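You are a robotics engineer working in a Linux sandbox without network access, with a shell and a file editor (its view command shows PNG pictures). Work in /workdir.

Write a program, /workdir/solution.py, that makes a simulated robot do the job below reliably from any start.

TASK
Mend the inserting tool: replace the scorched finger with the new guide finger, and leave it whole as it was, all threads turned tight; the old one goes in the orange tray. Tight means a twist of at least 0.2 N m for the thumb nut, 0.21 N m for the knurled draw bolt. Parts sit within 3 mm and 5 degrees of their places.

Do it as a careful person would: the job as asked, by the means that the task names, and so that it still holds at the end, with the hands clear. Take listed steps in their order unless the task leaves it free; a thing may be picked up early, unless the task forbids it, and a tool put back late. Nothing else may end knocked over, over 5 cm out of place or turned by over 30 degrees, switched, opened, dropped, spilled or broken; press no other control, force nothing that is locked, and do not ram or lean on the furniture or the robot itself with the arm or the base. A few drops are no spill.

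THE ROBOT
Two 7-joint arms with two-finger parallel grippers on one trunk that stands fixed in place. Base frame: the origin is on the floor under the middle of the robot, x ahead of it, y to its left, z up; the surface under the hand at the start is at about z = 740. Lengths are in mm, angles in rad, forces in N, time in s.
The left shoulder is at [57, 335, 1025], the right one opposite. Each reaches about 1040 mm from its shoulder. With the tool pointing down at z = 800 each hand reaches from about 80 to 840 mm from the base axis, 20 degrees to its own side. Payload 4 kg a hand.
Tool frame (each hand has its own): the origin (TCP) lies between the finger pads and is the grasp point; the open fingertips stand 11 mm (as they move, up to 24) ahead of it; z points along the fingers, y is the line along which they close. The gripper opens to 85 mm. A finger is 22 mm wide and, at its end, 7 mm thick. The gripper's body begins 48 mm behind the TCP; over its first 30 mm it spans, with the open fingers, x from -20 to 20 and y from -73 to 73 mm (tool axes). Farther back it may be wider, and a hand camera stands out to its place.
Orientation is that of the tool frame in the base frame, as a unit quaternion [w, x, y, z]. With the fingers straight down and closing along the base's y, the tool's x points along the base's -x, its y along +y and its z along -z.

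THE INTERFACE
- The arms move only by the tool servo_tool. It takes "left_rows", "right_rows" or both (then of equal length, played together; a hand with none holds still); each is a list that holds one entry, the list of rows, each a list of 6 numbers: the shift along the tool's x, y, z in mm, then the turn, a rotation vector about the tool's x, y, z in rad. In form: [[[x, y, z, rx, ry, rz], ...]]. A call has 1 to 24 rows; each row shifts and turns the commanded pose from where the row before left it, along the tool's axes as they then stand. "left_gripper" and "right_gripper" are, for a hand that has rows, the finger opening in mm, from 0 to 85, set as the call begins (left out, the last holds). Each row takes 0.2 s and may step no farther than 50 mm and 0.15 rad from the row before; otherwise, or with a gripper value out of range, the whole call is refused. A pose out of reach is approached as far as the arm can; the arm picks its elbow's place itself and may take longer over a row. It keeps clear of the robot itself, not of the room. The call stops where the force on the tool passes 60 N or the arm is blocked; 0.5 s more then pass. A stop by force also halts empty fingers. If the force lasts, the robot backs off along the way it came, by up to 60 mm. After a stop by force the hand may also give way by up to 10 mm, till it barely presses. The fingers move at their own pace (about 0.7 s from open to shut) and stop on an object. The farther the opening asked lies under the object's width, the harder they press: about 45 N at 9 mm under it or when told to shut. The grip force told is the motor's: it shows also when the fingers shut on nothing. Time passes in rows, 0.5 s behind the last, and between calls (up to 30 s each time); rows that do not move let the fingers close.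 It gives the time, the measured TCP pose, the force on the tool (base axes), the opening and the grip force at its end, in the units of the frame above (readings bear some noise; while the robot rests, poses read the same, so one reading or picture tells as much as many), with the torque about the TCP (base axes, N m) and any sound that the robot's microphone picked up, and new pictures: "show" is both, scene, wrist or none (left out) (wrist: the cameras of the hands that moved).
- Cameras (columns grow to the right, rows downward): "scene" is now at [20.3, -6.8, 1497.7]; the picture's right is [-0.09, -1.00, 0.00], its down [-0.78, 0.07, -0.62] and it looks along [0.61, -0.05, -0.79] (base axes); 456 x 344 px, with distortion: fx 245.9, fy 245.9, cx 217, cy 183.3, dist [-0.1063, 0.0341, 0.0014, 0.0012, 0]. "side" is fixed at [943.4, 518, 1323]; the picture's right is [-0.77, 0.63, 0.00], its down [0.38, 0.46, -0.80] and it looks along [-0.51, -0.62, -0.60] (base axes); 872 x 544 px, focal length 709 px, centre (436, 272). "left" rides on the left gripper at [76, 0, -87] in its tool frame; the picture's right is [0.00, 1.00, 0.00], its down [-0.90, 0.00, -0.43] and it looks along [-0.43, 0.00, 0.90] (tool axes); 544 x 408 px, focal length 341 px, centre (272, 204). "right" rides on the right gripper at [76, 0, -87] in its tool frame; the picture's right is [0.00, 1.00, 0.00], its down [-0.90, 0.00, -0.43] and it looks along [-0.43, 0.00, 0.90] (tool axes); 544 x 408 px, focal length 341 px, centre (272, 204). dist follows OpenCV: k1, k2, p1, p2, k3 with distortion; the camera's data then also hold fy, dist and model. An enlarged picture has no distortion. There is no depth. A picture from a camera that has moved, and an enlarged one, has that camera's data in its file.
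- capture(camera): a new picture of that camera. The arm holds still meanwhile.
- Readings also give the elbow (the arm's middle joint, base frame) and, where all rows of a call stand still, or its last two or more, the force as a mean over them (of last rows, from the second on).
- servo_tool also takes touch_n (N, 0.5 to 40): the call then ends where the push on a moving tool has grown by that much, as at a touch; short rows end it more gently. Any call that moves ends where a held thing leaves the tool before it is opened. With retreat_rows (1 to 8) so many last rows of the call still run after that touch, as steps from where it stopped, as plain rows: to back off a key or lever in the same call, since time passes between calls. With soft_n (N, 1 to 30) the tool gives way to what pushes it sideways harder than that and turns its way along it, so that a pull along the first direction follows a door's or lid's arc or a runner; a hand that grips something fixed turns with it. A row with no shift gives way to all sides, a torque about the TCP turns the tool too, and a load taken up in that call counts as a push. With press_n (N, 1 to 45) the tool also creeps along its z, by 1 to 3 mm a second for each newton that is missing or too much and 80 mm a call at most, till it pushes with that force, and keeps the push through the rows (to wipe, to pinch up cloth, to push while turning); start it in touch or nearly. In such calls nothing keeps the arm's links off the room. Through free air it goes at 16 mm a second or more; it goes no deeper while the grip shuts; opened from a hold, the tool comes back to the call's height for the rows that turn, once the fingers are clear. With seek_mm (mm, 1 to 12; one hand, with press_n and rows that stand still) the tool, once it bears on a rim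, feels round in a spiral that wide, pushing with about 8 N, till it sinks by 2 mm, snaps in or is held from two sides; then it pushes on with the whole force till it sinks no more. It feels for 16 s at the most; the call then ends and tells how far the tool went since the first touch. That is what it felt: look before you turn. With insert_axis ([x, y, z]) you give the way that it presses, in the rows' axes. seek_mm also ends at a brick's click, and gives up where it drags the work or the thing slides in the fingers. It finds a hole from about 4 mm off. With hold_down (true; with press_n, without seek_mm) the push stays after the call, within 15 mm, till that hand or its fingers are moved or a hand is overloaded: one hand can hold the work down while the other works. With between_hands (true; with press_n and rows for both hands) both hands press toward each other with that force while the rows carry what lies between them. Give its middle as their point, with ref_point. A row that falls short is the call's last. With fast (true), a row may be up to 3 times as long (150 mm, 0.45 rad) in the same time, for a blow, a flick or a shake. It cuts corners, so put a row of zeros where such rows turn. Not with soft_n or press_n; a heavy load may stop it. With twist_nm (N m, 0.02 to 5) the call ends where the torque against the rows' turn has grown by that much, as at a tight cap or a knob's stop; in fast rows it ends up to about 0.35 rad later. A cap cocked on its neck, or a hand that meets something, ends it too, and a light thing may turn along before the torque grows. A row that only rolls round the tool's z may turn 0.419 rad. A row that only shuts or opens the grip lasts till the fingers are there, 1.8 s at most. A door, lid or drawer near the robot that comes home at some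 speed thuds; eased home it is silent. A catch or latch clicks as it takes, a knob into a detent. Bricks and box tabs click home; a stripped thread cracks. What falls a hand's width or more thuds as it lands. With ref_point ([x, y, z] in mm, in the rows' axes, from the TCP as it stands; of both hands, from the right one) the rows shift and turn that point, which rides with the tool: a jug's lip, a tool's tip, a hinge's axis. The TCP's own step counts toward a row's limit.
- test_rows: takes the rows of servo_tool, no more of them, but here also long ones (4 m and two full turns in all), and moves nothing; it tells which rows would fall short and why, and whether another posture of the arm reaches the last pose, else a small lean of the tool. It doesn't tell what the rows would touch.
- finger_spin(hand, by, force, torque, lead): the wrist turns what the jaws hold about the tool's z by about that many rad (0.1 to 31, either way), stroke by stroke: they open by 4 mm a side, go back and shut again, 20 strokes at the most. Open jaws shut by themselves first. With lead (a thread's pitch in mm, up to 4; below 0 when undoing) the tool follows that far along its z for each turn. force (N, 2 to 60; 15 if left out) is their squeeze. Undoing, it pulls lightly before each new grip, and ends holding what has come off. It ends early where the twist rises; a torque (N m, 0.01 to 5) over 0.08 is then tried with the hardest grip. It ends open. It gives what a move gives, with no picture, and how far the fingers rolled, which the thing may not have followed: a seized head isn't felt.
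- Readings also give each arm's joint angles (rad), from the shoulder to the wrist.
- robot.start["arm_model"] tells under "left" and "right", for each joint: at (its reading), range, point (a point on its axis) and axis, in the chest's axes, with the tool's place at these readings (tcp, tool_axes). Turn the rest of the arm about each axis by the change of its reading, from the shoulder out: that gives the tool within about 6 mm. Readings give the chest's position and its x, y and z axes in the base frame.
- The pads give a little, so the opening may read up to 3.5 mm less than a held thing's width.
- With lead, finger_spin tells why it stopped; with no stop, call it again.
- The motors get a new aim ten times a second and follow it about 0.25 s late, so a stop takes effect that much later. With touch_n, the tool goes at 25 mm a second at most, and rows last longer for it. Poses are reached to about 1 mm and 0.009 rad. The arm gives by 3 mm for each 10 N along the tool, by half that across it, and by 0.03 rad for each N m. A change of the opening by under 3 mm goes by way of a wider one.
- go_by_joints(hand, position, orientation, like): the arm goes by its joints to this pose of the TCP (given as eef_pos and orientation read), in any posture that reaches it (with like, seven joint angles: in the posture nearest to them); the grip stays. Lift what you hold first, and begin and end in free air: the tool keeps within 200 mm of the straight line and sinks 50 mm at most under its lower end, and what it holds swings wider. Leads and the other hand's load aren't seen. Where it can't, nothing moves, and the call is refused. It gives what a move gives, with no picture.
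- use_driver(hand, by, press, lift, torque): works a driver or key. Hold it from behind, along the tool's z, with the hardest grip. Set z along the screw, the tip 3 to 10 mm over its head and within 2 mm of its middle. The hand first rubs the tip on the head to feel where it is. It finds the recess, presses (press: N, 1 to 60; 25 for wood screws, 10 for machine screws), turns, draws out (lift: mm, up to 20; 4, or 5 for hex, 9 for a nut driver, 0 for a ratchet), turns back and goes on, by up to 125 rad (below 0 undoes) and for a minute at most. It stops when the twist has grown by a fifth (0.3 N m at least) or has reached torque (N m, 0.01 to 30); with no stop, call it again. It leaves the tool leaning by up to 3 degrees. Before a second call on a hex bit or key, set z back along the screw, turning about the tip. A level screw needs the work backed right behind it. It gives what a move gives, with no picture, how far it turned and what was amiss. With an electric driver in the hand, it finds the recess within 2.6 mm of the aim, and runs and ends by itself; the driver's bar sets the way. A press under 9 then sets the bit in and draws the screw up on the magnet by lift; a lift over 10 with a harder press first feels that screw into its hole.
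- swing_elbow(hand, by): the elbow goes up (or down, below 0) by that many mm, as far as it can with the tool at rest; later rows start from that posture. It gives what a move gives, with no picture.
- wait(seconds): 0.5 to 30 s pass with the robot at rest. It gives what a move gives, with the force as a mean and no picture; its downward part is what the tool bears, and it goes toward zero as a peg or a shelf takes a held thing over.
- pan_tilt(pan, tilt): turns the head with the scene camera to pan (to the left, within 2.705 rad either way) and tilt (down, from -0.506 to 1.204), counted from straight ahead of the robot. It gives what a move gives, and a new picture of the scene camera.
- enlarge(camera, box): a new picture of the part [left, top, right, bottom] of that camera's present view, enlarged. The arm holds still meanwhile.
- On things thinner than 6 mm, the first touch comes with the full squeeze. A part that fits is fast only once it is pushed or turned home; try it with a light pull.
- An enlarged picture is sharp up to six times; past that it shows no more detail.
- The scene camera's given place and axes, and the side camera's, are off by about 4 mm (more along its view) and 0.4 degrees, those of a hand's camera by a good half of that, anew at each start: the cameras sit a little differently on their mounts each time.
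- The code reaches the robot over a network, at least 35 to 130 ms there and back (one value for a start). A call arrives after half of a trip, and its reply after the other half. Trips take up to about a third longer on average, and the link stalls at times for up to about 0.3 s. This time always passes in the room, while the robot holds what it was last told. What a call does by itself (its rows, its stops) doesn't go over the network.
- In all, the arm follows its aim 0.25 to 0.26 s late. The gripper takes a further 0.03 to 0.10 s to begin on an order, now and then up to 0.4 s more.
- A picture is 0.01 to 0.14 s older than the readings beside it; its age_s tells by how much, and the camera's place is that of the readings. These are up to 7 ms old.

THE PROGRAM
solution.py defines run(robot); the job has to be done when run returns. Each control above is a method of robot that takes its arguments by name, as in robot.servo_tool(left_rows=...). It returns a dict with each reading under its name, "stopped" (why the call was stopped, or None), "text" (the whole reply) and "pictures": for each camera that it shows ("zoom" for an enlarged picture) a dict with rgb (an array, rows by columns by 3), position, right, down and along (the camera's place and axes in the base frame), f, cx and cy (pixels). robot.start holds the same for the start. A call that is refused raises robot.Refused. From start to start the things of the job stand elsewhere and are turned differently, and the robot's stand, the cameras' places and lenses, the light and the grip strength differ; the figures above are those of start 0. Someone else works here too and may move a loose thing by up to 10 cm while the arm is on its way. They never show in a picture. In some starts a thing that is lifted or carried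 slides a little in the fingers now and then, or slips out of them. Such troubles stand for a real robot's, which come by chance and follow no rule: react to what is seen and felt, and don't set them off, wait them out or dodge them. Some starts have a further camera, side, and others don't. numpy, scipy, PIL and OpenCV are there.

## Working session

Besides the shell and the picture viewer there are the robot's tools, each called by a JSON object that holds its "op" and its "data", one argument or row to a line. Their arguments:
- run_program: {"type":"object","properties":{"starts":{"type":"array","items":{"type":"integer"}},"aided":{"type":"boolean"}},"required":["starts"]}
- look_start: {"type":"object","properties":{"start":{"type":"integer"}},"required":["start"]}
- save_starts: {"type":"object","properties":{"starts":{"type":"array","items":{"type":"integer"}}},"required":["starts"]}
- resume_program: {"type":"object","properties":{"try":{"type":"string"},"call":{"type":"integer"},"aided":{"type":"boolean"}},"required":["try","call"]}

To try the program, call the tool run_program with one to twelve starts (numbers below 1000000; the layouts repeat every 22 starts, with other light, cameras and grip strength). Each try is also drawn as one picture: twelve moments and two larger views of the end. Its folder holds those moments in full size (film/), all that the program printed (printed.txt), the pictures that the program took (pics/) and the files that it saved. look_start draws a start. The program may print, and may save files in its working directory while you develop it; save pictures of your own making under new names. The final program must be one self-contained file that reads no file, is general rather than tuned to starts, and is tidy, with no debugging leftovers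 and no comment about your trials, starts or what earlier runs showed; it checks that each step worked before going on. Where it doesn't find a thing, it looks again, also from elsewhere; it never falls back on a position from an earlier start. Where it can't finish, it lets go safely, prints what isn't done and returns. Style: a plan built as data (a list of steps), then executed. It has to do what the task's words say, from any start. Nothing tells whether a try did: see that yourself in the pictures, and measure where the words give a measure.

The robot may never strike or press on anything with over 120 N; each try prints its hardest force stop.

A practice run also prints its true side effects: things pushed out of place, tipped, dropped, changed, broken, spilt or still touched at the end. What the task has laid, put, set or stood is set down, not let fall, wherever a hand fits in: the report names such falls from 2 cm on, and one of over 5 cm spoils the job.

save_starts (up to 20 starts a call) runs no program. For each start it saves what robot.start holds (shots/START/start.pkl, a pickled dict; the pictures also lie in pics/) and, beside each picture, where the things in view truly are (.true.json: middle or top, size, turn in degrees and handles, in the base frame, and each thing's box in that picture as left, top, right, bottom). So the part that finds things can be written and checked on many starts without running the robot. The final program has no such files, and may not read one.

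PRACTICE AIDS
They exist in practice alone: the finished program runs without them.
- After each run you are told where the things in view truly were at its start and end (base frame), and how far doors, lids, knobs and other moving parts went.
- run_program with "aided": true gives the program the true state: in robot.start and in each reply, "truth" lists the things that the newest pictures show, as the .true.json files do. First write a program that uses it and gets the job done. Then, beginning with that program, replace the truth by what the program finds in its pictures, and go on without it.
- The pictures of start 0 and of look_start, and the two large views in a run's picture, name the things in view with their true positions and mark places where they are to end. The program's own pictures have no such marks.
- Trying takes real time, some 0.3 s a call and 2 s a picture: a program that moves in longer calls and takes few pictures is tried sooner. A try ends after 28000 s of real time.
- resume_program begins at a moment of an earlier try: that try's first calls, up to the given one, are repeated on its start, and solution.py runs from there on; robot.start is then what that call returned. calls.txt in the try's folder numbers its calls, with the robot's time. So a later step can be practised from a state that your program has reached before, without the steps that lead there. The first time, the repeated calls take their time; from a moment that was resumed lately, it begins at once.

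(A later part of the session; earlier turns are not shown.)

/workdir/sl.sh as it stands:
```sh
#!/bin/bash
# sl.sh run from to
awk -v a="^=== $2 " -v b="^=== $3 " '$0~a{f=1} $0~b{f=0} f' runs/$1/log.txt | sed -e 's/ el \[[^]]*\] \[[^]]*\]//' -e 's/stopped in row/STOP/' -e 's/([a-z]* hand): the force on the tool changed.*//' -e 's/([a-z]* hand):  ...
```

{"op": "run_program", "data": {
  "starts": [114,115,108,104],
  "aided": true
}}

```text
start 114: the program ran to its end; ended at 1294 s after 618 calls; force stops 0; side effects: none; picture: runs/053_start114/film.png
truly, at the start (base frame, mm): guide finger middle [696.0, 53.0, 797.0], turned -135.0 degrees; guide finger middle [730.0, 62.0, 797.0], turned -15.0 degrees; guide finger middle [725.0, 81.0, 797.0], turned 45.0 degrees; guide finger middle [605.0, -124.0, 783.0], turned -135.0 degrees; guide finger middle [691.0, 72.0, 797.0], turned 165.0 degrees; clamp ring middle [711.0, 67.0, 784.0], turned -135.0 degrees; bronze stripper middle [711.0, 67.0, 814.0], turned -135.0 degrees; guide cap middle [711.0, 67.0, 839.0], turned -135.0 degrees; thumb nut middle [754.0, 111.0, 798.0], turned -135.0 degrees; thumb nut middle [667.0, 23.0, 799.0], turned -135.0 degrees; knurled draw bolt middle [711.0, 67.0, 818.0], turned -135.0 degrees; scorched finger middle [705.0, 86.0, 797.0], turned 105.0 degrees; orange tray top [435.0, -110.0, 744.0], turned -135.0 degrees; orange tray middle [435.0, -110.0, 755.0], turned -135.0 degrees
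truly, at the end (base frame, mm): guide finger middle [696.0, 53.0, 797.0], turned -135.0 degrees; guide finger middle [716.0, 48.0, 797.0], turned -75.0 degrees; guide finger middle [730.0, 62.0, 797.0], turned -15.0 degrees; guide finger middle [725.0, 82.0, 797.0], turned 45.0 degrees; guide finger middle [705.0, 87.0, 797.0], turned 105.0 degrees; guide finger middle [691.0, 72.0, 797.0], turned 165.0 degrees; clamp ring middle [711.0, 68.0, 784.0], turned -135.0 degrees; bronze stripper middle [710.0, 67.0, 814.0], turned -134.0 degrees; guide cap middle [711.0, 68.0, 839.0], turned -135.0 degrees; thumb nut middle [755.0, 111.0, 798.0], turned 122.0 degrees; thumb nut middle [667.0, 23.0, 798.0], turned 7.0 degrees; knurled draw bolt middle [711.0, 67.0, 818.0], turned 138.0 degrees; scorched finger middle [433.0, -114.0, 747.0], turned -23.0 degrees; orange tray top [435.0, -110.0, 744.0], turned -135.0 degrees
the clamp ring slipped out of the hand; trying again
the draw bolt slipped out of the hand; trying again
the draw bolt does not go in; gripping it anew
done 1294.3 618 {'draw bolt': 28, 'first nut': 41, 'second nut': 41}

start 115: the program ran to its end; ended at 681 s after 334 calls; force stops 0; side effects: none; picture: runs/053_start115/film.png
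truly, at the start (base frame, mm): guide finger middle [696.0, 53.0, 797.0], turned -135.0 degrees; guide finger middle [716.0, 48.0, 797.0], turned -75.0 degrees; guide finger middle [730.0, 62.0, 797.0], turned -15.0 degrees; guide finger middle [725.0, 81.0, 797.0], turned 45.0 degrees; guide finger middle [605.0, -124.0, 783.0], turned -135.0 degrees; guide finger middle [691.0, 72.0, 797.0], turned 165.0 degrees; clamp ring middle [711.0, 67.0, 784.0], turned -135.0 degrees; bronze stripper middle [711.0, 67.0, 814.0], turned -135.0 degrees; guide cap middle [711.0, 67.0, 839.0], turned -135.0 degrees; thumb nut middle [755.0, 111.0, 798.0], turned -135.0 degrees; thumb nut middle [667.0, 23.0, 799.0], turned -135.0 degrees; knurled draw bolt middle [711.0, 67.0, 818.0], turned -135.0 degrees; scorched finger middle [705.0, 86.0, 797.0], turned 105.0 degrees; orange tray top [435.0, -110.0, 744.0], turned -135.0 degrees; orange tray middle [435.0, -110.0, 755.0], turned -135.0 degrees; inserting tool leaflet middle [870.0, -103.0, 873.0], turned -145.0 degrees
truly, at the end (base frame, mm): guide finger middle [697.0, 53.0, 797.0], turned -135.0 degrees; guide finger middle [714.0, 49.0, 798.0], turned -75.0 degrees; guide finger middle [728.0, 63.0, 799.0], turned -15.0 degrees; guide finger middle [724.0, 81.0, 797.0], turned 45.0 degrees; guide finger middle [706.0, 86.0, 797.0], turned 105.0 degrees; guide finger middle [691.0, 72.0, 797.0], turned 165.0 degrees; clamp ring middle [709.0, 68.0, 795.0], turned -133.0 degrees; bronze stripper middle [534.0, 16.0, 776.0], turned -135.0 degrees; guide cap middle [714.0, 256.0, 750.0], turned -135.0 degrees; thumb nut middle [654.0, 196.0, 748.0], turned 5.0 degrees; thumb nut middle [573.0, 75.0, 748.0], turned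 -13.0 degrees; knurled draw bolt middle [574.0, 154.0, 749.0], turned 136.0 degrees; scorched finger middle [432.0, -111.0, 747.0], turned 113.0 degrees; orange tray top [435.0, -110.0, 744.0], turned -135.0 degrees
the clamp ring does not go in; gripping it anew
FAILED step 15 bring ['clamp ring', 'tool'] call 328: Trouble the left hand did not get to [705.  68. 878.]: stopped in row 3 (left hand): the arm was blocked; the commanded pose is now the measured one
While leaving off: the left hand did not get to [704.  69. 873.]: stopped in row 3 (left hand): the arm was blocked; the commanded pose is now the measured one.

start 108: the program ran to its end; ended at 1199 s after 559 calls; force stops 0; side effects: none; picture: runs/053_start108/film.png
truly, at the start (base frame, mm): guide finger middle [705.0, 120.0, 797.0], turned 90.0 degrees; guide finger middle [765.0, -110.0, 783.0], turned -90.0 degrees; clamp ring middle [705.0, 100.0, 784.0], turned -90.0 degrees; bronze stripper middle [705.0, 100.0, 814.0], turned -90.0 degrees; guide cap middle [705.0, 100.0, 839.0], turned -90.0 degrees; thumb nut middle [705.0, 162.0, 798.0], turned -90.0 degrees; thumb nut middle [705.0, 38.0, 799.0], turned -90.0 degrees; knurled draw bolt middle [705.0, 100.0, 818.0], turned -90.0 degrees; scorched finger middle [688.0, 110.0, 797.0], turned 150.0 degrees; orange tray top [770.0, -207.0, 747.0], turned 82.0 degrees; orange tray middle [770.0, -208.0, 758.0], turned 82.0 degrees
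truly, at the end (base frame, mm): guide finger middle [705.0, 80.0, 797.0], turned -90.0 degrees; guide finger middle [705.0, 121.0, 797.0], turned 90.0 degrees; guide finger middle [687.0, 110.0, 797.0], turned -30.0 degrees; guide finger middle [687.0, 90.0, 797.0], turned -150.0 degrees; clamp ring middle [704.0, 100.0, 784.0], turned -90.0 degrees; bronze stripper middle [705.0, 100.0, 814.0], turned -89.0 degrees; guide cap middle [705.0, 100.0, 839.0], turned -90.0 degrees; thumb nut middle [705.0, 162.0, 798.0], turned 146.0 degrees; thumb nut middle [705.0, 38.0, 798.0], turned 58.0 degrees; knurled draw bolt middle [705.0, 100.0, 818.0], turned 21.0 degrees; scorched finger middle [781.0, -215.0, 750.0], turned -112.0 degrees; orange tray top [770.0, -207.0, 747.0], turned 82.0 degrees
done 1198.6 559 {'draw bolt': 28, 'first nut': 41, 'second nut': 41}

start 104: the program ran to its end; ended at 1168 s after 559 calls; force stops 0; side effects: none; picture: runs/053_start104/film.png
truly, at the start (base frame, mm): guide finger middle [730.0, 62.0, 797.0], turned -15.0 degrees; guide finger middle [725.0, 81.0, 797.0], turned 45.0 degrees; guide finger middle [605.0, -124.0, 783.0], turned -135.0 degrees; guide finger middle [691.0, 72.0, 797.0], turned 165.0 degrees; clamp ring middle [711.0, 67.0, 784.0], turned -135.0 degrees; bronze stripper middle [711.0, 67.0, 814.0], turned -135.0 degrees; guide cap middle [711.0, 67.0, 839.0], turned -135.0 degrees; thumb nut middle [755.0, 111.0, 798.0], turned -135.0 degrees; thumb nut middle [667.0, 23.0, 799.0], turned -135.0 degrees; knurled draw bolt middle [711.0, 67.0, 818.0], turned -135.0 degrees; scorched finger middle [705.0, 86.0, 797.0], turned 105.0 degrees; orange tray top [435.0, -110.0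, 744.0], turned -135.0 degrees; orange tray middle [435.0, -110.0, 755.0], turned -135.0 degrees
truly, at the end (base frame, mm): guide finger middle [696.0, 53.0, 797.0], turned -135.0 degrees; guide finger middle [716.0, 48.0, 797.0], turned -75.0 degrees; guide finger middle [730.0, 62.0, 797.0], turned -15.0 degrees; guide finger middle [725.0, 82.0, 797.0], turned 45.0 degrees; guide finger middle [705.0, 87.0, 797.0], turned 105.0 degrees; guide finger middle [691.0, 73.0, 797.0], turned 165.0 degrees; clamp ring middle [710.0, 67.0, 784.0], turned -135.0 degrees; bronze stripper middle [711.0, 67.0, 814.0], turned -135.0 degrees; guide cap middle [711.0, 67.0, 839.0], turned -135.0 degrees; thumb nut middle [755.0, 111.0, 798.0], turned 125.0 degrees; thumb nut middle [667.0, 23.0, 798.0], turned 10.0 degrees; knurled draw bolt middle [711.0, 67.0, 818.0], turned -32.0 degrees; scorched finger middle [435.0, -108.0, 748.0], turned 68.0 degrees; orange tray top [435.0, -110.0, 744.0], turned -135.0 degrees
done 1167.6 559 {'draw bolt': 28, 'first nut': 41, 'second nut': 41}
```

```bash
cd /workdir && ./sl.sh 053_start115 15 16 200 | head -130
```

```text
=== 15 bring ['clamp ring', 'tool'] call 262 t=593.8
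> choose clamp ring table->tool left exact True gripyaw 180 tilt 0 off [ 0.   0.  22.3] to [710.5  66.3 778.5] yaw 45 tilt 0 posture [253.1   0.7   1.3] [28.4  1.4  1.9] 0.0s gaps 7.7 10.3
  #263 [596.0] l rows=7 gripp=85.0: [455.3  53.2 941.7] lean [-0.1 -0.2] y-120 F [ 0.6 -0.5 -0.6] T -0.02 op 85.1 0 j7 1.4
  #264 capture left None
> sighting 0.38 [454.5  56.3 740.5] tilt 0 (match 0.70)
> located clamp ring table [454.5  56.3 740.5] TRUE-belief [ 0.5  0.7 -0.5] at [455.0, 57.0, 746.0] yaw -135.0 (belief 45) tilt 0 (belief 0) 1s
> choose clamp ring table->tool left exact True gripyaw 180 tilt 0 off [ 0.   0.  22.3] to [710.5  66.3 778.5] yaw 45 tilt 0 posture [253.    0.7   1.3] [28.4  1.4  1.9] 0.0s gaps 7.7 10.3
  #265 capture side None
> take clamp ring table TRUE-belief [ 0.5  0.7 -0.5] at [455.0, 57.0, 746.0] yaw -135.0 (belief 45) tilt 0 (belief 0)
  #266 [598.0] l rows=5 gripp=74.0: [454.7  57.4 801.6] lean [-0.3  0. ] y-135 F [-0.5 -0.2 -0.2] T -0.03 op 74.0 0 j7 1.6
  #267 [599.0] l rows=2: [454.5  55.3 799.4] lean [-0.2 -0.1] y-135 F [ 0.3 -0.1 -0.7] T 0.02 op 74.0 0 j7 1.6
  #268 [599.9] l rows=2: [454.6  56.5 799.5] lean [-0.2 -0.1] y-135 F [ 0.1 -0.2  0.5] T 0.01 op 74.0 0 j7 1.6
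  #269 [602.1] l rows=8 touch=5: [454.9  55.5 762.2] lean [-0.3  0. ] y-135 F [-0.4  0.5 -0.6] T 0.01 op 74.0 0 j7 1.6
  #270 [603.1] l rows=2: [455.   55.4 762.7] lean [-0.2 -0.1] y-135 F [ 0.4  1.  -1.1] T 0.01 op 74.0 0 j7 1.6
  #271 [604.1] l rows=2: [453.6  56.2 762.7] lean [-0.2 -0.1] y-135 F [-1.3  0.8 -0.2] T -0.01 op 74.0 0 j7 1.6
  #272 [605.3] l rows=1 gripp=0.0: [454.   55.9 763. ] lean [ 0.4 -0.1] y-135 F [-0.1  0.1  0.5] T -0.01 op 58.9 46 j7 1.6
  #273 [606.5] l rows=3 touch=8: [454.9  56.5 777.4] lean [ 0.3 -0. ] y-135 F [-0.9  0.5 -1.4] T 0.0 op 58.9 46 j7 1.6
> taken clamp ring TRUE-belief [ 0.5  1.  -0.9] at [456.0, 58.0, 760.0] yaw -135.0 (belief 45) tilt 0 (belief 0)
> choose clamp ring hand->tool left exact True gripyaw 180 tilt 0 off [-0.7  0.  22.5] to [710.5  66.3 778.5] yaw 45 tilt 0 posture [252.3   0.7   1.3] [29.   1.4  1.9] 0.0s gaps 17.5 10.5
  #274 [608.0] l rows=3: [454.   55.8 840.2] lean [ 0.3 -0. ] y-135 F [ 0.2  0.8 -1.1] T 0.0 op 58.9 46 j7 1.6
  #275 [611.0] l rows=12: [710.5  65.  881.9] lean [0. 0.] y-135 F [ 0.   0.8 -1.9] T -0.03 op 58.9 46 j7 1.9
  #276 [612.5] l rows=4 touch=5: [708.9  65.5 868.3] lean [ 0.  -0.1] y-135 F [ 0.1  0.2 -0.4] T 0.03 op 58.9 46 j7 1.9
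  #277 [613.5] l rows=2: [709.6  65.8 868.4] lean [0. 0.] y-135 F [-0.3 -0.1 -1.6] T -0.03 op 58.9 47 j7 1.9
> lower TRUE-belief [ 0.9  0.7 -2.9] at [711.0, 67.0, 849.0] yaw -132.0 (belief 45) tilt 1 (belief 0)
  #278 [616.8] l rows=15 touch=4: [709.2  67.1 822.2] lean [0. 0.] y-135 F [-1.1 -0.1 -0.4] T -0.05 op 58.9 46 j7 1.9 STOP 14 
> height 21.2
  #279 [617.6] l rows=1: [709.   65.  824.4] lean [0. 0.] y-135 F [-0.8  0.3 -1.2] T 0.03 op 58.9 46 j7 1.9
  #280 [618.4] l rows=1 touch=8: [710.   67.8 825. ] lean [-0.1 -0. ] y-135 F [ 0.3 -0.3 -1.8] T 0.02 op 58.9 46 j7 1.9
> lower TRUE-belief [ 0.5  0.7 -2.5] at [711.0, 69.0, 806.0] yaw -132.0 (belief 45) tilt 1 (belief 0)
  #281 [619.8] l rows=5 touch=7: [710.   67.9 822.3] lean [ 0.2 -0.2] y-135 F [ 0.8 -0.3 -0.1] T -0.02 op 58.9 46 j7 1.9 STOP 4 
> height 21.3
  #282 [620.6] l rows=1: [709.9  68.5 824.6] lean [-0.3 -0.2] y-135 F [ 0.7 -1.1 -0.8] T 0.0 op 58.9 46 j7 1.9
  #283 [621.4] l rows=1 touch=8: [708.6  68.4 824.8] lean [-0.2 -0.2] y-135 F [-0.9 -0.7 -0.5] T 0.0 op 58.9 46 j7 1.9
> lower TRUE-belief [ 1.   0.2 -2.3] at [710.0, 69.0, 806.0] yaw -132.0 (belief 45) tilt 1 (belief 0)
  #284 [623.1] l rows=5 touch=7: [707.2  67.1 814.1] lean [-0.  -0.3] y-135 F [ 0.5 -1.6 -0.5] T -0.17 op 58.9 46 j7 1.9 STOP 5 
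> height 13.1
  #285 [623.9] l rows=1: [707.   67.  814.5] lean [-0.2  0.2] y-135 F [ 2.1 -2.7 -4.9] T -0.2 op 58.9 46 j7 1.9
  #286 [624.7] l rows=1 touch=8: [706.5  67.3 815. ] lean [0.2 0.2] y-135 F [ 4.5 -2.1 -4.7] T -0.08 op 58.9 46 j7 1.9
> lower TRUE-belief [ 1.   1.2 -2.5] at [708.0, 69.0, 796.0] yaw -132.0 (belief 45) tilt 8 (belief 0)
  #287 [626.1] l rows=3 touch=7: [706.9  67.3 814.4] lean [ 0.4 -0.1] y-135 F [ 1.9 -1.9 -0.4] T -0.04 op 58.9 46 j7 1.9 STOP 3 
> height 13.5
  #288 [627.0] l rows=1: [706.9  67.3 814.7] lean [-0.3  0. ] y-135 F [ 3.9 -2.8 -3.2] T -0.28 op 58.9 46 j7 1.9
  #289 [627.7] l rows=1 touch=8: [706.7  67.1 815. ] lean [-0.5  0.4] y-135 F [ 0.2  3.3 -4. ] T -0.35 op 58.9 46 j7 1.9
> lower TRUE-belief [ 1.   1.3 -2.5] at [708.0, 69.0, 796.0] yaw -132.0 (belief 45) tilt 8 (belief 1)
  #290 [629.2] l rows=3 touch=7: [707.   67.  814.5] lean [-0.4  0.3] y-135 F [-1.   1.9 -0.3] T -0.33 op 58.9 46 j7 1.9 STOP 3 
> height 13.6
  #291 [630.0] l rows=1: [706.6  67.3 814.6] lean [-0.1  0.2] y-135 F [-0.3  4.5 -3.2] T -0.69 op 58.9 46 j7 1.9
  #292 [630.8] l rows=1 touch=8: [706.6  67.2 815. ] lean [-0.2  0.3] y-135 F [-3.2  4.9 -2.6] T -0.66 op 58.9 46 j7 1.9
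> lower TRUE-belief [ 1.   1.2 -2.5] at [708.0, 69.0, 796.0] yaw -132.0 (belief 45) tilt 8 (belief 0)
  #293 [632.0] l rows=3 touch=7: [706.9  67.1 814.5] lean [-0.2  0.3] y-135 F [-1.2  2.1 -0.8] T -0.39 op 58.9 46 j7 1.9 STOP 3 
> height 13.8
  #294 [632.8] l rows=1: [706.6  67.4 814.5] lean [-0.  -0.3] y-135 F [-2.6  5.9 -1.9] T -0.78 op 58.9 46 j7 1.9
  #295 [633.6] l rows=1 touch=8: [706.7  67.4 814.6] lean [-0.3 -0.2] y-135 F [-5.1  4.3 -1. ] T -0.71 op 58.9 46 j7 1.9
> lower TRUE-belief [ 0.9  1.2 -3.1] at [708.0, 69.0, 795.0] yaw -132.0 (belief 45) tilt 8 (belief 0)
  #296 [634.8] l rows=3 touch=7: [706.8  67.3 814.5] lean [-0.  -0.3] y-135 F [-3.1  3.7 -0.4] T -0.43 op 58.9 46 j7 1.9 STOP 3 
> height 13.6
  #297 [635.6] l rows=1: [706.6  67.3 814.6] lean [-0.   0.1] y-135 F [-4.4  4.1 -1.6] T -0.72 op 58.9 46 j7 1.9
  #298 [636.4] l rows=1 touch=8: [706.1  67.5 814.6] lean [ 0.6 -0.1] y-134 F [ 1.9  2.3 -2.9] T -0.63 op 58.9 46 j7 1.9
> lower TRUE-belief [ 1.3  1.1 -3.1] at [708.0, 69.0, 795.0] yaw -131.0 (belief 46) tilt 8 (belief 1)
  #299 [637.7] l rows=3 touch=7: [706.3  67.5 814.4] lean [ 0.6 -0.4] y-135 F [ 0.3  0.9 -0.4] T -0.36 op 58.9 46 j7 1.9 STOP 3 
> height 13.4
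  #300 [638.5] l rows=1: [706.2  67.6 814.9] lean [-0.  -0.3] y-134 F [ 2.7 -0.7 -3.9] T -0.42 op 58.9 46 j7 1.9
  #301 [639.3] l rows=1 touch=8: [706.1  67.7 815.4] lean [-0.1 -0. ] y-134 F [ 3.1  4.9 -3.3] T -0.51 op 58.9 46 j7 1.9
> lower TRUE-belief [ 1.4  0.8 -2.9] at [708.0, 69.0, 796.0] yaw -131.0 (belief 46) tilt 8 (belief 0)
  #302 [640.6] l rows=3 touch=7: [706.6  67.3 814.4] lean [ 0.2 -0.2] y-135 F [ 1.1  0.3 -1.5] T -0.16 op 58.9 46 j7 1.9 STOP 3 
> height 13.4
  #303 [641.4] l rows=1: [706.6  67.2 814.8] lean [ 0.2 -0.2] y-135 F [ 0.6 -0.4 -4.8] T -0.18 op 58.9 46 j7 1.9
  #304 [642.2] l rows=1 touch=8: [707.   66.8 815.7] lean [-0.4  0.3] y-135 F [-1.6  5.5 -3.8] T -0.49 op 58.9 46 j7 1.9
> lower TRUE-belief [ 0.6  1.6 -3.2] at [708.0, 69.0, 796.0] yaw -132.0 (belief 45) tilt 8 (belief 1)
  #305 [643.5] l rows=3 touch=7: [707.1  67.  814.3] lean [0.  0.3] y-135 F [-0.2  0.8 -1.3] T -0.2 op 58.9 46 j7 1.9 STOP 3 
> height 13.3
  #306 [644.3] l rows=1: [706.9  67.2 814.8] lean [-0.1 -0. ] y-135 F [-0.4  0.1 -5.4] T -0.17 op 58.9 46 j7 1.9
  #307 [645.1] l rows=1 touch=8: [706.9  66.9 815.7] lean [-0.2  0.2] y-135 F [-3.2  2.7 -4.4] T -0.41 op 58.9 46 j7 1.9
> lower TRUE-belief [ 0.7  0.6 -2.2] at [708.0, 68.0, 797.0] yaw -132.0 (belief 45) tilt 8 (belief 0)
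  #308 [646.5] l rows=3 touch=7: [707.5  66.7 814.8] lean [-0.3  0.2] y-135 F [-4.1  2.3 -2.2] T -0.35 op 58.9 46 j7 1.9 STOP 3 
> height 14.5
  #309 [647.2] l rows=1: [707.1  67.  815.1] lean [-0.   0.1] y-135 F [-3.6  4.8 -4.1] T -0.48 op 58.9 46 j7 1.9
  #310 [648.0] l rows=1 touch=8: [707.4  66.7 815.2] lean [-0.3  0.2] y-135 F [-6.9  6.7 -3.2] T -0.67 op 58.9 46 j7 1.9
> lower TRUE-belief [ 1.2  0.8 -2.7] at [709.0, 68.0, 796.0] yaw -132.0 (belief 45) tilt 8 (belief 0)
  #311 [649.3] l rows=3 touch=7: [707.5  66.7 814.9] lean [-0.3  0.2] y-135 F [-2.   1.3 -1.9] T -0.24 op 58.9 46 j7 1.9 STOP 3 
> height 14.5
  #312 [650.1] l rows=1: [706.7  67.  815.8] lean [ 0.1 -0.1] y-135 F [ 0.3  0.9 -5.1] T -0.22 op 58.9 46 j7 1.9
  #313 [650.9] l rows=1 touch=8: [707.1  66.8 815.9] lean [-0.2 -0.1] y-135 F [-5.4  0.8 -3.6] T -0.28 op 58.9 47 j7 1.9
> lower TRUE-belief [ 1.5  0.7 -2.4] at [709.0, 68.0, 797.0] yaw -132.0 (belief 45) tilt 8 (belief 0)
  #314 [652.2] l rows=3 touch=7: [707.8  66.6 814.8] lean [-0.6 -0. ] y-136 F [-5.   2.7 -1.5] T -0.35 op 58.9 46 j7 1.9 STOP 3 
> height 14.3
  #315 [653.0] l rows=1: [707.3  67.  814.9] lean [-0.1  0.2] y-135 F [-6.3  1.4 -3.2] T -0.5 op 58.9 46 j7 1.9
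  #316 [653.8] l rows=1 touch=8: [707.2  67.1 814.9] lean [-0.   0.1] y-135 F [-5.7 -1.6 -4.6] T -0.35 op 58.9 46 j7 1.9
> lower TRUE-belief [ 0.3  1.4 -2.4] at [708.0, 69.0, 796.0] yaw -132.0 (belief 45) tilt 7 (belief 0)
  #317 [655.0] l rows=3 touch=7: [707.2  67.2 814.8] lean [-0.1 -0.1] y-135 F [-1.4  1.  -2.2] T -0.25 op 58.9 46 j7 1.9 STOP 3 
> height 14.5
  #318 [655.8] l rows=1: [707.1  67.1 815.3] lean [-0.1 -0. ] y-135 F [-2.4  0.3 -5. ] T -0.25 op 58.9 45 j7 1.9
  #319 [656.6] l rows=1 touch=8: [706.8  67.2 816. ] lean [-0.  -0.3] y-135 F [-3.3 -2.7 -5.7] T -0.15 op 58.9 46 j7 1.9
> lower TRUE-belief [ 0.7  1.4 -2.5] at [708.0, 69.0, 797.0] yaw -132.0 (belief 45) tilt 8 (belief 0)
  #320 [658.0] l rows=3 touch=7: [706.9  67.3 814.8] lean [ 0.2 -0.4] y-135 F [-1.6 -0.2 -2.9] T -0.24 op 58.9 46 j7 1.9 STOP 3 
> height 14.7
  #321 [658.8] l rows=1: [706.8  67.3 816. ] lean [-0.1 -0.3] y-135 F [-2.1  0.1 -6.1] T -0.25 op 58.9 46 j7 1.9
  #322 [659.6] l rows=1 touch=8: [706.2  67.9 816.5] lean [ 0.1 -0.6] y-135 F [ 1.6 -4.3 -6.7] T -0.05 op 58.9 46 j7 1.9
> lower TRUE-belief [ 1.3  0.8 -3. ] at [708.0, 69.0, 797.0] yaw -132.0 (belief 45) tilt 8 (belief 1)
  #323 [661.1] l rows=3 touch=7: [706.7  67.6 814.9] lean [ 0.4 -0.8] y-135 F [-2.6 -0.8 -1.9] T -0.29 op 58.9 46 j7 1.9 STOP 3 
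> height 14.5
  #324 [661.9] l rows=1: [706.4  67.3 815.6] lean [ 0.1 -0.1] y-135 F [ 2.2 -2.4 -3.2] T -0.1 op 58.9 46 j7 1.9
  #325 [662.7] l rows=1 touch=8: [706.1  67.4 815.9] lean [ 0.4 -0.2] y-135 F [ 5.  -2.8 -5.8] T 0.02 op 58.9 46 j7 1.9
> lower TRUE-belief [ 1.3  1.2 -2.4] at [708.0, 69.0, 797.0] yaw -132.0 (belief 45) tilt 8 (belief 0)
  #326 [664.1] l rows=3 touch=7: [706.5  67.5 814.4] lean [ 0.3 -0.1] y-135 F [ 2.5 -2.8 -1.2] T -0.15 op 58.9 46 j7 1.9 STOP 3 
> height 13.8
!! the clamp ring does not go in; gripping it anew
  #327 [665.5] l rows=11 touch=12: [706.1  67.8 816.7] lean [ 0.2 -0.5] y-135 F [ 4.6 -3.1 -3.5] T -0.08 op 58.9 46 j7 1.9 STOP 4 
> choose clamp ring hand->table left exact False gripyaw 180 tilt 0 off [-0.7  0.  22.5] to [453.8  55.3 740.5] yaw 45 tilt 0 posture [33.   1.4  1.9] [253.4   0.7   1.3] 0.1s gaps 11.5 7.8
  #328 [667.5] l rows=3: [705.1  68.5 820.6] lean [-1.8  0.2] y-135 F [ 4.8 -2.4 -4.8] T -0.53 op 58.9 45 j7 1.9 stops so far: 1 STOP 3 (left hand): the arm was blocked; the commanded pose is now the 
Traceback (most recent call last):
  File "solution.py", line 1830, in run
    try:getattr(w,skill)(*names)
        ~~~~~~~~~~~~~~~~^^^^^^^^
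  File "solution.py", line 1587, in bring
    self.deliver(thing, place)
    ~~~~~~~~~~~~^^^^^^^^^^^^^^
  File "solution.py", line 1433, in deliver
    self.put_down(goal)
    ~~~~~~~~~~~~~^^^^^^
  File "solution.py", line 1357, in put_down
    self.travel(hand + hover * UP, R)
    ~~~~~~~~~~~^^^^^^^^^^^^^^^^^^^^^^
  File "solution.py", line 993, in travel
    if self.cross(p, R, opening):
       ~~~~~~~~~~^^^^^^^^^^^^^^^
  File "solution.py", line 1026, in cross
    arm.go(start, arm.eased(start, R0, 6), speed=speed)
    ~~~~~~^^^^^^^^^^^^^^^^^^^^^^^^^^^^^^^^^^^^^^^^^^^^^
  File "solution.py", line 796, in go
```

```bash
cd /workdir && cat slides.py; echo ------; cat ld4.py; echo ------; head -c 1500 ld.py; echo; ls runs/*/loads.pkl | wc -l; grep -n "def check_load\|def in_hand\|def see_load\|held" src_034/f_job.py src_032/f_job.py src_029/f_job.py | grep "def "
```

```text
import re,glob,sys,numpy as np
for f in sorted(sum([glob.glob(f'runs/{a}_*/log.txt') for a in sys.argv[1:]],[])):
    t=None;n=0;out=[]
    for l in open(f):
        m=re.search(r'TRUE-belief \[([^]]*)\].*tilt (\d+)',l)
        if l.startswith('  #'):call=l.split()[0]
        if l.startswith('> taken') and m:t=(l.split(' TRUE')[0][8:],np.array(m[1].split(),float),int(m[2]));n+=1
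        elif l.startswith('> lower') and m and t:
            d=np.array(m[1].split(),float)-t[1]
            if np.abs(d).max()>1.8 or (abs(int(m[2])-t[2])>3 and 'bolt' not in t[0] and 'scor' not in t[0]):out.append(f'{t[0]}{call} {d.round(1)} tilt {t[2]}->{m[2]}')
            t=None
        elif l.startswith('> recover') and m and 'lost' in l:out.append(f'LOST {l[10:].strip()[:110]}')
    print(f[5:-8],n,*['\n     '+o for o in out])
------
from ld import *
from g5 import dims
runs=sorted(d[5:] for d in glob.glob('runs/033*'))
LL=[]
for r in runs:
    prev=None
    for L in loads(r):
        if not(prev and prev['name']==L['name'] and prev['alarm'] and L['n']-prev['n']<8):LL.append(L)
        prev=L
N=[L for L in LL if 'nut' in L['name']];B=[L for L in LL if 'bolt' in L['name']]
def make(g):
    r,z0,z1,h=g;return Kind([Piece(drum(7,0,4)),Piece(drum(r,z0,z1)),hole(h,z1)])
c=[[L['v'],L['p'],L['Q'],(2,2,.01)] for L in N]
print(dims(make,[12.2,4,17,2.9],c,1,(12,9,7,5,4,3,3,3)),np.mean([L['R'].T@(x[1]-L['p']) for L,x in zip(N,c)],0))
def big(L):
    v=L['v'];v.hidden=v.hidden*0;return draw(v,[(L['kind'].shape,L['p'],L['Q'])],4,480)
side=[L for L in B if (L['R'][:,0]@L['Q'][:,2])<0];print(len(side),len(B))
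ims=[big(L) for L in N[:4]]
for L in side[:4]:
    v=L['v'];v.hidden=v.hidden*0;ims.append(cv2.getRectSubPix(draw(v,[(L['kind'].shape,L['p'],L['Q'])],3),(480,480),tuple(map(float,3*v.pixel(L['p']+L['Q'][:,2]*84)))));print(L['run'],L['truth'][:100])
mont(ims,'v/a.png',4,0.9)
------
import sys,re,pickle
from vlib import *
from pc import pic
def loads(run):
    log=open(f'runs/{run}/log.txt').read()
    for n,name,kind,side,hp,R,op,p,Q,mount,table,shift in pickle.load(open(f'runs/{run}/loads.pkl','rb')):
        m=re.search(rf'#{n} capture \w+ None\n((?:!!.*\n)*)> load (.*)',log)
        if not m:continue
        v=View(load(pic(run,n)),table);v.remount(mount,shift)
        boxes=hand_boxes(op)[:8]+[0,0,0,1,1,1,0];boxes[:,3:6]+=.7*boxes[:,6:]
        v.hidden=v.mask([Piece(block(2*dx,2*dy,z-dz,z+dz,x,y)).moved(hp,R) for x,y,z,dx,dy,dz,_ in boxes],margin=2)
        yield dict(n=n,name=name,kind=globals()[kind],hp=hp,R=R,op=op,p=p,Q=Q,v=v,alarm=m.group(1).strip(),truth=m.group(2),run=run)
if __name__=='__main__':
    ims=[]
    for run in sys.argv[2:]:
        for L in loads(run):
            if re.search(sys.argv[1],L['name']):
                print(L['n'],L['alarm'][-32:],L['truth'][:140]);ims.append(draw(L['v'],[(L['kind'].shape,L['p'],L['Q'])],2,380))
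    mont(ims[:20],'v/a.png',5,1)

52
```

```bash
cd /workdir && grep -n "!!\|recover\|> lower\|> height\|=== " runs/053_start114/log.txt | cut -c1-170 | sed -n 1,200p | awk '/=== 15/{f=1} f' | head -70
```

```text
369:=== 15 bring ['clamp ring', 'tool'] call 259 t=595.3
389:> lower TRUE-belief [ 0.1  0.4 -0.6] at [711.0, 67.0, 852.0] yaw -135.0 (belief 45) tilt 0 (belief 0)
392:> height -0.1
396:=== 16 bring ['second nut', 'tool'] call 275 t=620.4
414:> lower TRUE-belief [ 0.9 -1.  -0.3] at [755.0, 110.0, 818.0] yaw 180.0 (belief 109) tilt 4 (belief 3)
417:> height -0.1
423:=== 17 screw_on ['second nut'] call 291 t=649.8
472:=== 18 bring ['first nut', 'tool'] call 339 t=774.6
491:> lower TRUE-belief [ 0.1 -0.6 -0.3] at [667.0, 22.0, 818.0] yaw 142.0 (belief 112) tilt 0 (belief 0)
494:> height -0.1
500:=== 19 screw_on ['first nut'] call 356 t=806.0
560:=== 20 check_tight ['second nut'] call 415 t=937.2
570:=== 21 bring ['stripper', 'tool'] call 424 t=950.9
589:> lower TRUE-belief [-0.1  0.1 -0.2] at [711.0, 67.0, 881.0] yaw -135.0 (belief 45) tilt 0 (belief 0)
592:> height -0.2
596:=== 22 bring ['guide cap', 'tool'] call 439 t=976.6
616:> lower TRUE-belief [-0.1  1.8 -0.3] at [711.0, 68.0, 873.0] yaw -136.0 (belief 45) tilt 0 (belief 0)
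619:> height 2.2
624:=== 23 bring ['draw bolt', 'tool'] call 456 t=1004.4
640:!! the draw bolt slipped out of the hand; trying again
642:> recover draw bolt lost TRUE-belief [ -0.2 -17.4 -64.7] at [592.0, 121.0, 749.0] yaw -78.0 (belief 112) tilt 82 (belief 77)
761:!! the draw bolt does not go in; gripping it anew
767:> lower TRUE-belief [ 0.4  1.  18.6] at [592.0, 175.0, 848.0] yaw 131.0 (belief -71) tilt 110 (belief 82)
770:> height 1.4
796:> lower TRUE-belief [-0.4  0.1  0. ] at [710.0, 67.0, 866.0] yaw 174.0 (belief -75) tilt 1 (belief 0)
799:> height -0.5
803:=== 24 screw_on ['draw bolt'] call 575 t=1186.0
842:=== 25 inspect [] call 613 t=1282.3
848:=== 26 withdraw [] call 617 t=1289.3
850:!! done 1294.3 618 {'draw bolt': 28, 'first nut': 41, 'second nut': 41}
```

```bash
cd /workdir && ls -d runs/* | cut -d/ -f2 | cut -d_ -f1 | uniq -c | tr '\n' ' '; echo; python3 slides.py 031 032 033 034 035 036 053 | cut -c1-150; grep -n "def " src_032/f_job.py | tr -s ' ' | cut -c1-60 | tr '\n' ';'
```

```text
      1 003       1 004       1 005       1 006       1 007       1 008       1 009       6 010       1 011       1 012       1 013       1 014       1 015       1 016       1 017       1 018       1 019       1 020       1 021       1 022       1 023       1 024       1 025       8 026       4 028       4 029       8 030       8 031      12 032       4 033       6 034       8 035      12 036      12 037       1 038       1 039       1 040       1 041       1 042       1 043       1 044       1 045       1 046       1 047       1 048       1 049       6 050      10 051      12 052       4 053 
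031_start23 5
031_start24 12 
     scorched finger#233 [-0.7 -1.9  1.3] tilt 0->62 
     second nut#275 [-2.5  1.   0.1] tilt 0->0
031_start26 3 
     stripper#100 [ 0.2 -0.4 -3.5] tilt 0->0 
     LOST first nut lost TRUE-belief [-17.9   4.7 -33.6] at [594.0, -43.0, 750.0] yaw -32.0 (belief -45) tilt 3
031_start27 4 
     LOST clamp ring lost TRUE-belief [  1.5   0.3 -51. ] at [711.0, 67.0, 785.0] yaw -135.0 (belief 45) tilt 2
031_start29 12
031_start41 12 
     new finger#242 [-1.9 -0.5 -0.6] tilt 0->0
031_start42 6
031_start43 7
032_start44 12
032_start45 12
032_start47 12 
     draw bolt#487 [ 1.3  2.6 -2.3] tilt 82->1
032_start48 12 
     new finger#240 [0.2 2.3 0.6] tilt 0->0 
     draw bolt#471 [ 2.   0.4 -0.9] tilt 82->1
032_start50 12 
     LOST clamp ring lost TRUE-belief [ -0.3   2.  -40.7] at [505.0, 99.0, 784.0] yaw -90.0 (belief 90) tilt 0 
     second nut#296 [ 0.9 -2.  -0.2] tilt 0->0 
     first nut#366 [ 0.1 -3.   0.6] tilt 0->0
032_start52 8 
     draw bolt#64 [ 0.9 -2.  -2.2] tilt 0->82 
     LOST second nut lost TRUE-belief [-47.2 141.5 -68.7] at [559.0, 203.0, 748.0] yaw -134.0 (belief -178) tilt 180
032_start53 13 
     first nut#357 [-0.4  2.  -0.3] tilt 1->1 
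     draw bolt#474 [ 3.2  1.3 -2.2] tilt 83->2
032_start57 12 
     scorched finger#242 [ 0.   2.1 -0.8] tilt 0->62
032_start59 17 
     LOST clamp ring lost TRUE-belief [-10.3  17.1 -89.5] at [458.0, 535.0, 746.0] yaw 30.0 (belief -150) tilt 0 
     LOST clamp ring lost TRUE-belief [ -2.6   3.9 -91.1] at [454.0, 539.0, 746.0] yaw 27.0 (belief -150) tilt 0 
     guide cap#488 [-2.7  1.5 -7.6] tilt 0->33
032_start61 0
032_start64 11 
     second nut#292 [ 0.3  2.1 -0.3] tilt 0->0
032_start65 12 
     draw bolt#465 [-0.9  5.2 -3.3] tilt 82->2
033_start52 14 
     LOST clamp ring lost TRUE-belief [-17.6 -91.8 -84.8] at [642.0, 81.0, 758.0] yaw -77.0 (belief 111) tilt 12 (belief 
     clamp ring#276 [ 0.5  0.3 -0.7] tilt 14->1 
     second nut#345 [-0.7  2.2  0.8] tilt 1->1 
     first nut#415 [-0.3  2.3 -0.4] tilt 1->1 
     draw bolt#574 [-1.6  1.2 -2.9] tilt 82->79 
     draw bolt#596 [ 2.3 -0.2 -1.2] tilt 83->1
033_start59 14 
     clamp ring#219 [-0.4  1.  -4. ] tilt 0->1 
     scorched finger#240 [2.5 2.4 5.3] tilt 0->56 
     LOST clamp ring lost TRUE-belief [  9.2  91.2 -45.5] at [484.0, 542.0, 746.0] yaw -38.0 (belief 129) tilt 0 (belief 
     first nut#384 [2.7 0.  2.9] tilt 0->4 
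     first nut#401 [2.2 0.  2.9] tilt 0->4 
     first nut#417 [2.5 0.2 1.8] tilt 1->4 
     first nut#433 [ 3.2 -0.4  2.6] tilt 1->2 
     first nut#452 [ 2.  -0.1  2.6] tilt 1->4
033_start61 13 
     draw bolt#60 [-1.1 -0.8  2.4] tilt 0->83 
     scorched finger#238 [3.  2.1 2.5] tilt 0->65 
     new finger#254 [-2.2 -0.8  0.1] tilt 0->0 
     first nut#363 [2.5 0.6 2.3] tilt 0->4 
     first nut#385 [2.8 1.5 1.7] tilt 1->5 
     first nut#419 [3.1 0.7 2.3] tilt 1->5 
     first nut#435 [ 1.   0.3 -0.6] tilt 0->12
033_start65 14 
     new finger#253 [-0.4  2.6  3.2] tilt 0->3 
     draw bolt#516 [-0.1  0.8 -2.7] tilt 82->79 
     draw bolt#531 [-2.3  1.7 -2.3] tilt 82->3
034_start66 1 
     LOST draw bolt lost TRUE-belief [-164.5 -177.2 -140.2] at [370.0, -4.0, 749.0] yaw 172.0 (belief 124) tilt 82 (beli
034_start67 7 
     LOST guide cap lost TRUE-belief [  2.2  -9.9 -94.5] at [466.0, 51.0, 761.0] yaw -91.0 (belief 90) tilt 24 (belief 0 
     guide cap#100 [ 0.9  0.1 -0.3] tilt 24->1 
     LOST second nut lost TRUE-belief [ 18.6  10.3 -79.2] at [569.0, 241.0, 748.0] yaw -173.0 (belief 65) tilt 180 (beli 
     LOST new finger lost TRUE-belief [-25.1  92.8 -77.9] at [555.0, 30.0, 797.0] yaw -90.0 (belief -142) tilt 0 (belief
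034_start68 3 
     LOST stripper lost TRUE-belief [  1.8   0.2 -59.8] at [455.0, 650.0, 814.0] yaw -83.0 (belief 90) tilt 0 (belief 0) 
     LOST stripper lost TRUE-belief [ -74.2   16.6 -123.6] at [314.0, 675.0, 753.0] yaw -106.0 (belief 90) tilt 99 (beli 
     LOST first nut lost TRUE-belief [ -1.6 149.3 -31.4] at [455.0, 712.0, 798.0] yaw -90.0 (belief 60) tilt 0 (belief 0
034_start69 6 
     draw bolt#66 [-0.4  1.7 -2.4] tilt 0->82 
     LOST guide cap lost TRUE-belief [-125.   180.9 -111. ] at [305.0, 892.0, 751.0] yaw -9.0 (belief 90) tilt 180 (beli 
     LOST scorched finger lost TRUE-belief [  14.6  -20.8 -145.5] at [440.0, 550.0, 744.0] yaw 160.0 (belief 132) tilt 9
034_start70 1 
     LOST draw bolt lost TRUE-belief [-137.5  -19.9 -885.1] at [535.0, 77.0, 9.0] yaw -136.0 (belief 62) tilt 82 (belief
034_start71 20 
     draw bolt#62 [-0.4  0.3 -2.5] tilt 0->81 
     LOST first nut lost TRUE-belief [ 24.5 -17.  -80.6] at [649.0, -21.0, 748.0] yaw -2.0 (belief -16) tilt 0 (belief 0 
     LOST scorched finger lost TRUE-belief [  77.8    8.7 -161.8] at [552.0, -72.0, 743.0] yaw 72.0 (belief 58) tilt 90  
     LOST scorched finger lost TRUE-belief [ -1.3   0.8 -16.6] at [552.0, -72.0, 743.0] yaw 72.0 (belief 72) tilt 90 (be 
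     LOST new finger lost TRUE-belief [  20.2   11.8 -113. ] at [645.0, -73.0, 744.0] yaw 43.0 (belief -157) tilt 93 (be 
     LOST new finger lost TRUE-belief [-26.4  -5.  -36.6] at [555.0, -43.0, 743.0] yaw 4.0 (belief 157) tilt 90 (belief  
     LOST new finger lost TRUE-belief [-29.2   0.7 -52.9] at [551.0, -65.0, 743.0] yaw -128.0 (belief -111) tilt 90 (bel 
     new finger#394 [ 0.6 -0.6 -1.2] tilt 90->4 
     LOST guide cap lost TRUE-belief [ 145.6  189.  -142.6] at [858.0, 257.0, 751.0] yaw -108.0 (belief 45) tilt 180 (be 
     guide cap#783 [ 0.9 -2.7  9.7] tilt 180->157 
     LOST guide cap lost TRUE-belief [-25.7 -68.8 -48.9] at [727.0, 279.0, 751.0] yaw -82.0 (belief -25) tilt 180 (belie
035_start72 12 
     first nut#346 [-0.9  2.2 -0.3] tilt 0->0
035_start73 12 
     clamp ring#293 [-1.9 -2.8 -0.1] tilt 0->0 
     first nut#392 [ 0.2 -2.1  0. ] tilt 1->0
035_start74 12 
     draw bolt#64 [ 1.  -3.7 -3.4] tilt 0->83 
     new finger#270 [ 1.9 -1.3 -0.5] tilt 0->0 
     second nut#314 [-0.2  2.2 -0.5] tilt 1->1
035_start75 12 
     second nut#299 [-0.3 -1.2  3.7] tilt 0->3 
     first nut#369 [ 0.2 -1.9  0.1] tilt 1->1
035_start76 14 
     draw bolt#69 [-0.4  2.  -2.2] tilt 1->83 
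     first nut#376 [-1.3  2.9 -0.3] tilt 1->0 
     draw bolt#504 [1.3 2.4 9. ] tilt 82->95 
     draw bolt#521 [ 1.8  2.7 -3.5] tilt 82->79 
     draw bolt#540 [ 2.2  2.1 -2.7] tilt 82->0
035_start77 12 
     scorched finger#238 [ 0.2  1.1 -2.1] tilt 0->59 
     new finger#259 [0.8 2.7 0.3] tilt 0->0
035_start78 13 
     draw bolt#61 [ 0.2  2.3 -2.1] tilt 1->82 
     first nut#362 [-0.7  2.3 -0.7] tilt 0->0 
     draw bolt#482 [ 2.2  4.5 10.2] tilt 82->96
035_start79 12 
     draw bolt#483 [-0.5  2.3 -1.7] tilt 82->0
036_start80 11
036_start81 12
036_start82 12 
     draw bolt#64 [ 0.7  1.1 -1.9] tilt 0->82 
     scorched finger#238 [ 0.8  2.  -1.3] tilt 0->63 
     draw bolt#476 [-0.2  2.2 -2.9] tilt 82->0
036_start83 13 
     LOST second nut lost TRUE-belief [  0.5  57.4 -37.8] at [452.0, 424.0, 748.0] yaw 100.0 (belief 43) tilt 0 (belief 
036_start84 12
036_start85 12 
     first nut#343 [-0.5  3.  -0.9] tilt 1->1 
     draw bolt#452 [ 1.1  1.1 -2.1] tilt 82->0
036_start86 12 
     scorched finger#230 [-3.   0.5 -0.9] tilt 0->62 
     draw bolt#480 [ 0.8  2.7 -2.3] tilt 83->0
036_start87 12 
     draw bolt#63 [-0.6  0.5 -2.4] tilt 0->80
036_start88 12 
     draw bolt#525 [ 1.5  2.8 -2.3] tilt 82->0
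036_start89 12 
     draw bolt#451 [ 0.4  2.8 -1.4] tilt 83->0
036_start90 12 
     draw bolt#59 [-2.   0.2 -2. ] tilt 0->82 
     second nut#286 [-4.1  0.5  0.6] tilt 1->1 
     first nut#359 [-3.   1.3 -0.6] tilt 0->0 
     draw bolt#481 [-1.9  2.7 -3. ] tilt 82->0
036_start91 12 
     draw bolt#506 [-0.5  3.4 -2.2] tilt 82->0
053_start104 12 
     draw bolt#66 [ 1.1  2.1 -2.3] tilt 0->82 
     clamp ring#222 [ 0.1 -0.9 -1.9] tilt 0->0 
     scorched finger#245 [-0.2  3.1 -1.8] tilt 0->62 
     draw bolt#508 [ 0.6  2.  -2.1] tilt 82->0
053_start108 12 
     second nut#314 [-1.7  2.2  0.3] tilt 0->0 
     draw bolt#508 [ 1.4  2.1 -1.6] tilt 83->0
053_start114 13 
     LOST clamp ring lost TRUE-belief [ -0.1   0.9 -66.9] at [711.0, 67.0, 784.0] yaw -135.0 (belief 45) tilt 0 (belief  
     LOST draw bolt lost TRUE-belief [ -0.2 -17.4 -64.7] at [592.0, 121.0, 749.0] yaw -78.0 (belief 112) tilt 82 (belief 
     draw bolt#552 [ 3.4 -3.1 19.5] tilt 83->110
053_start115 7 
     clamp ring#277 [ 0.4 -0.3 -2. ] tilt 0->1
16:def crowding(boxes, p, R, points):;28: def __init__(self, robot):;36: def travel(self, p, R, opening=None):;51: def cross(self, p, R, opening):;58: def gap(p, R):;80: def park(self, arm):;85: def use(self, arm):;96: def look_at(self, target, distance, wide=False, roll=Non;113: def calibrate(self, views):;120: def pose_of(values):;144: def place_tool(self, p, Q):;151: def spot_in(self, view, kind, thing=None):;167: def locate(self, thing):;197: def choose(self, thing, goals, arms):;203: def cost(arm, grip, p, Q, so_far):;230: def table_goals(self, thing):;245: def seat_goals(self, thing):;252: def tray_goals(self, thing):;262: def take(self, thing, grip):;284: def hold_on(self, thing, grip):;291: def back_off(self):;295: def let_go(self, place):;301: def lower(self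, p, R, limit):;308: def warmth(self, patch, without=None):;314: def put_down(self, goals, place):;338: def insert(self, p, Q):;366: def press_home(self):;372: def recover(self, thing):;383: def pick(self, thing, goals):;396: def persist(self, thing, attempt):;409: def thread_pose(self, thing, roll):;418: def regrip(self, thing, sense, squeeze=0.0):;434: def follows_pull(self):;441: def starts_thread(self):;450: def end_turning(self, thing):;454: def tighten(self, thing):;470: def run_down(self, thing):;488: def find_tool(self):;512: def survey(self):;530: def unscrew(self, name):;548: def set_aside(self, name):;551: def attempt():;560: def find_scorched(self):;581: def discard(self, name):;584: def attempt():;593: def fit(self, name):;596: def attempt():;608: def screw_on(self, name):;620: def withdraw(self):;
```

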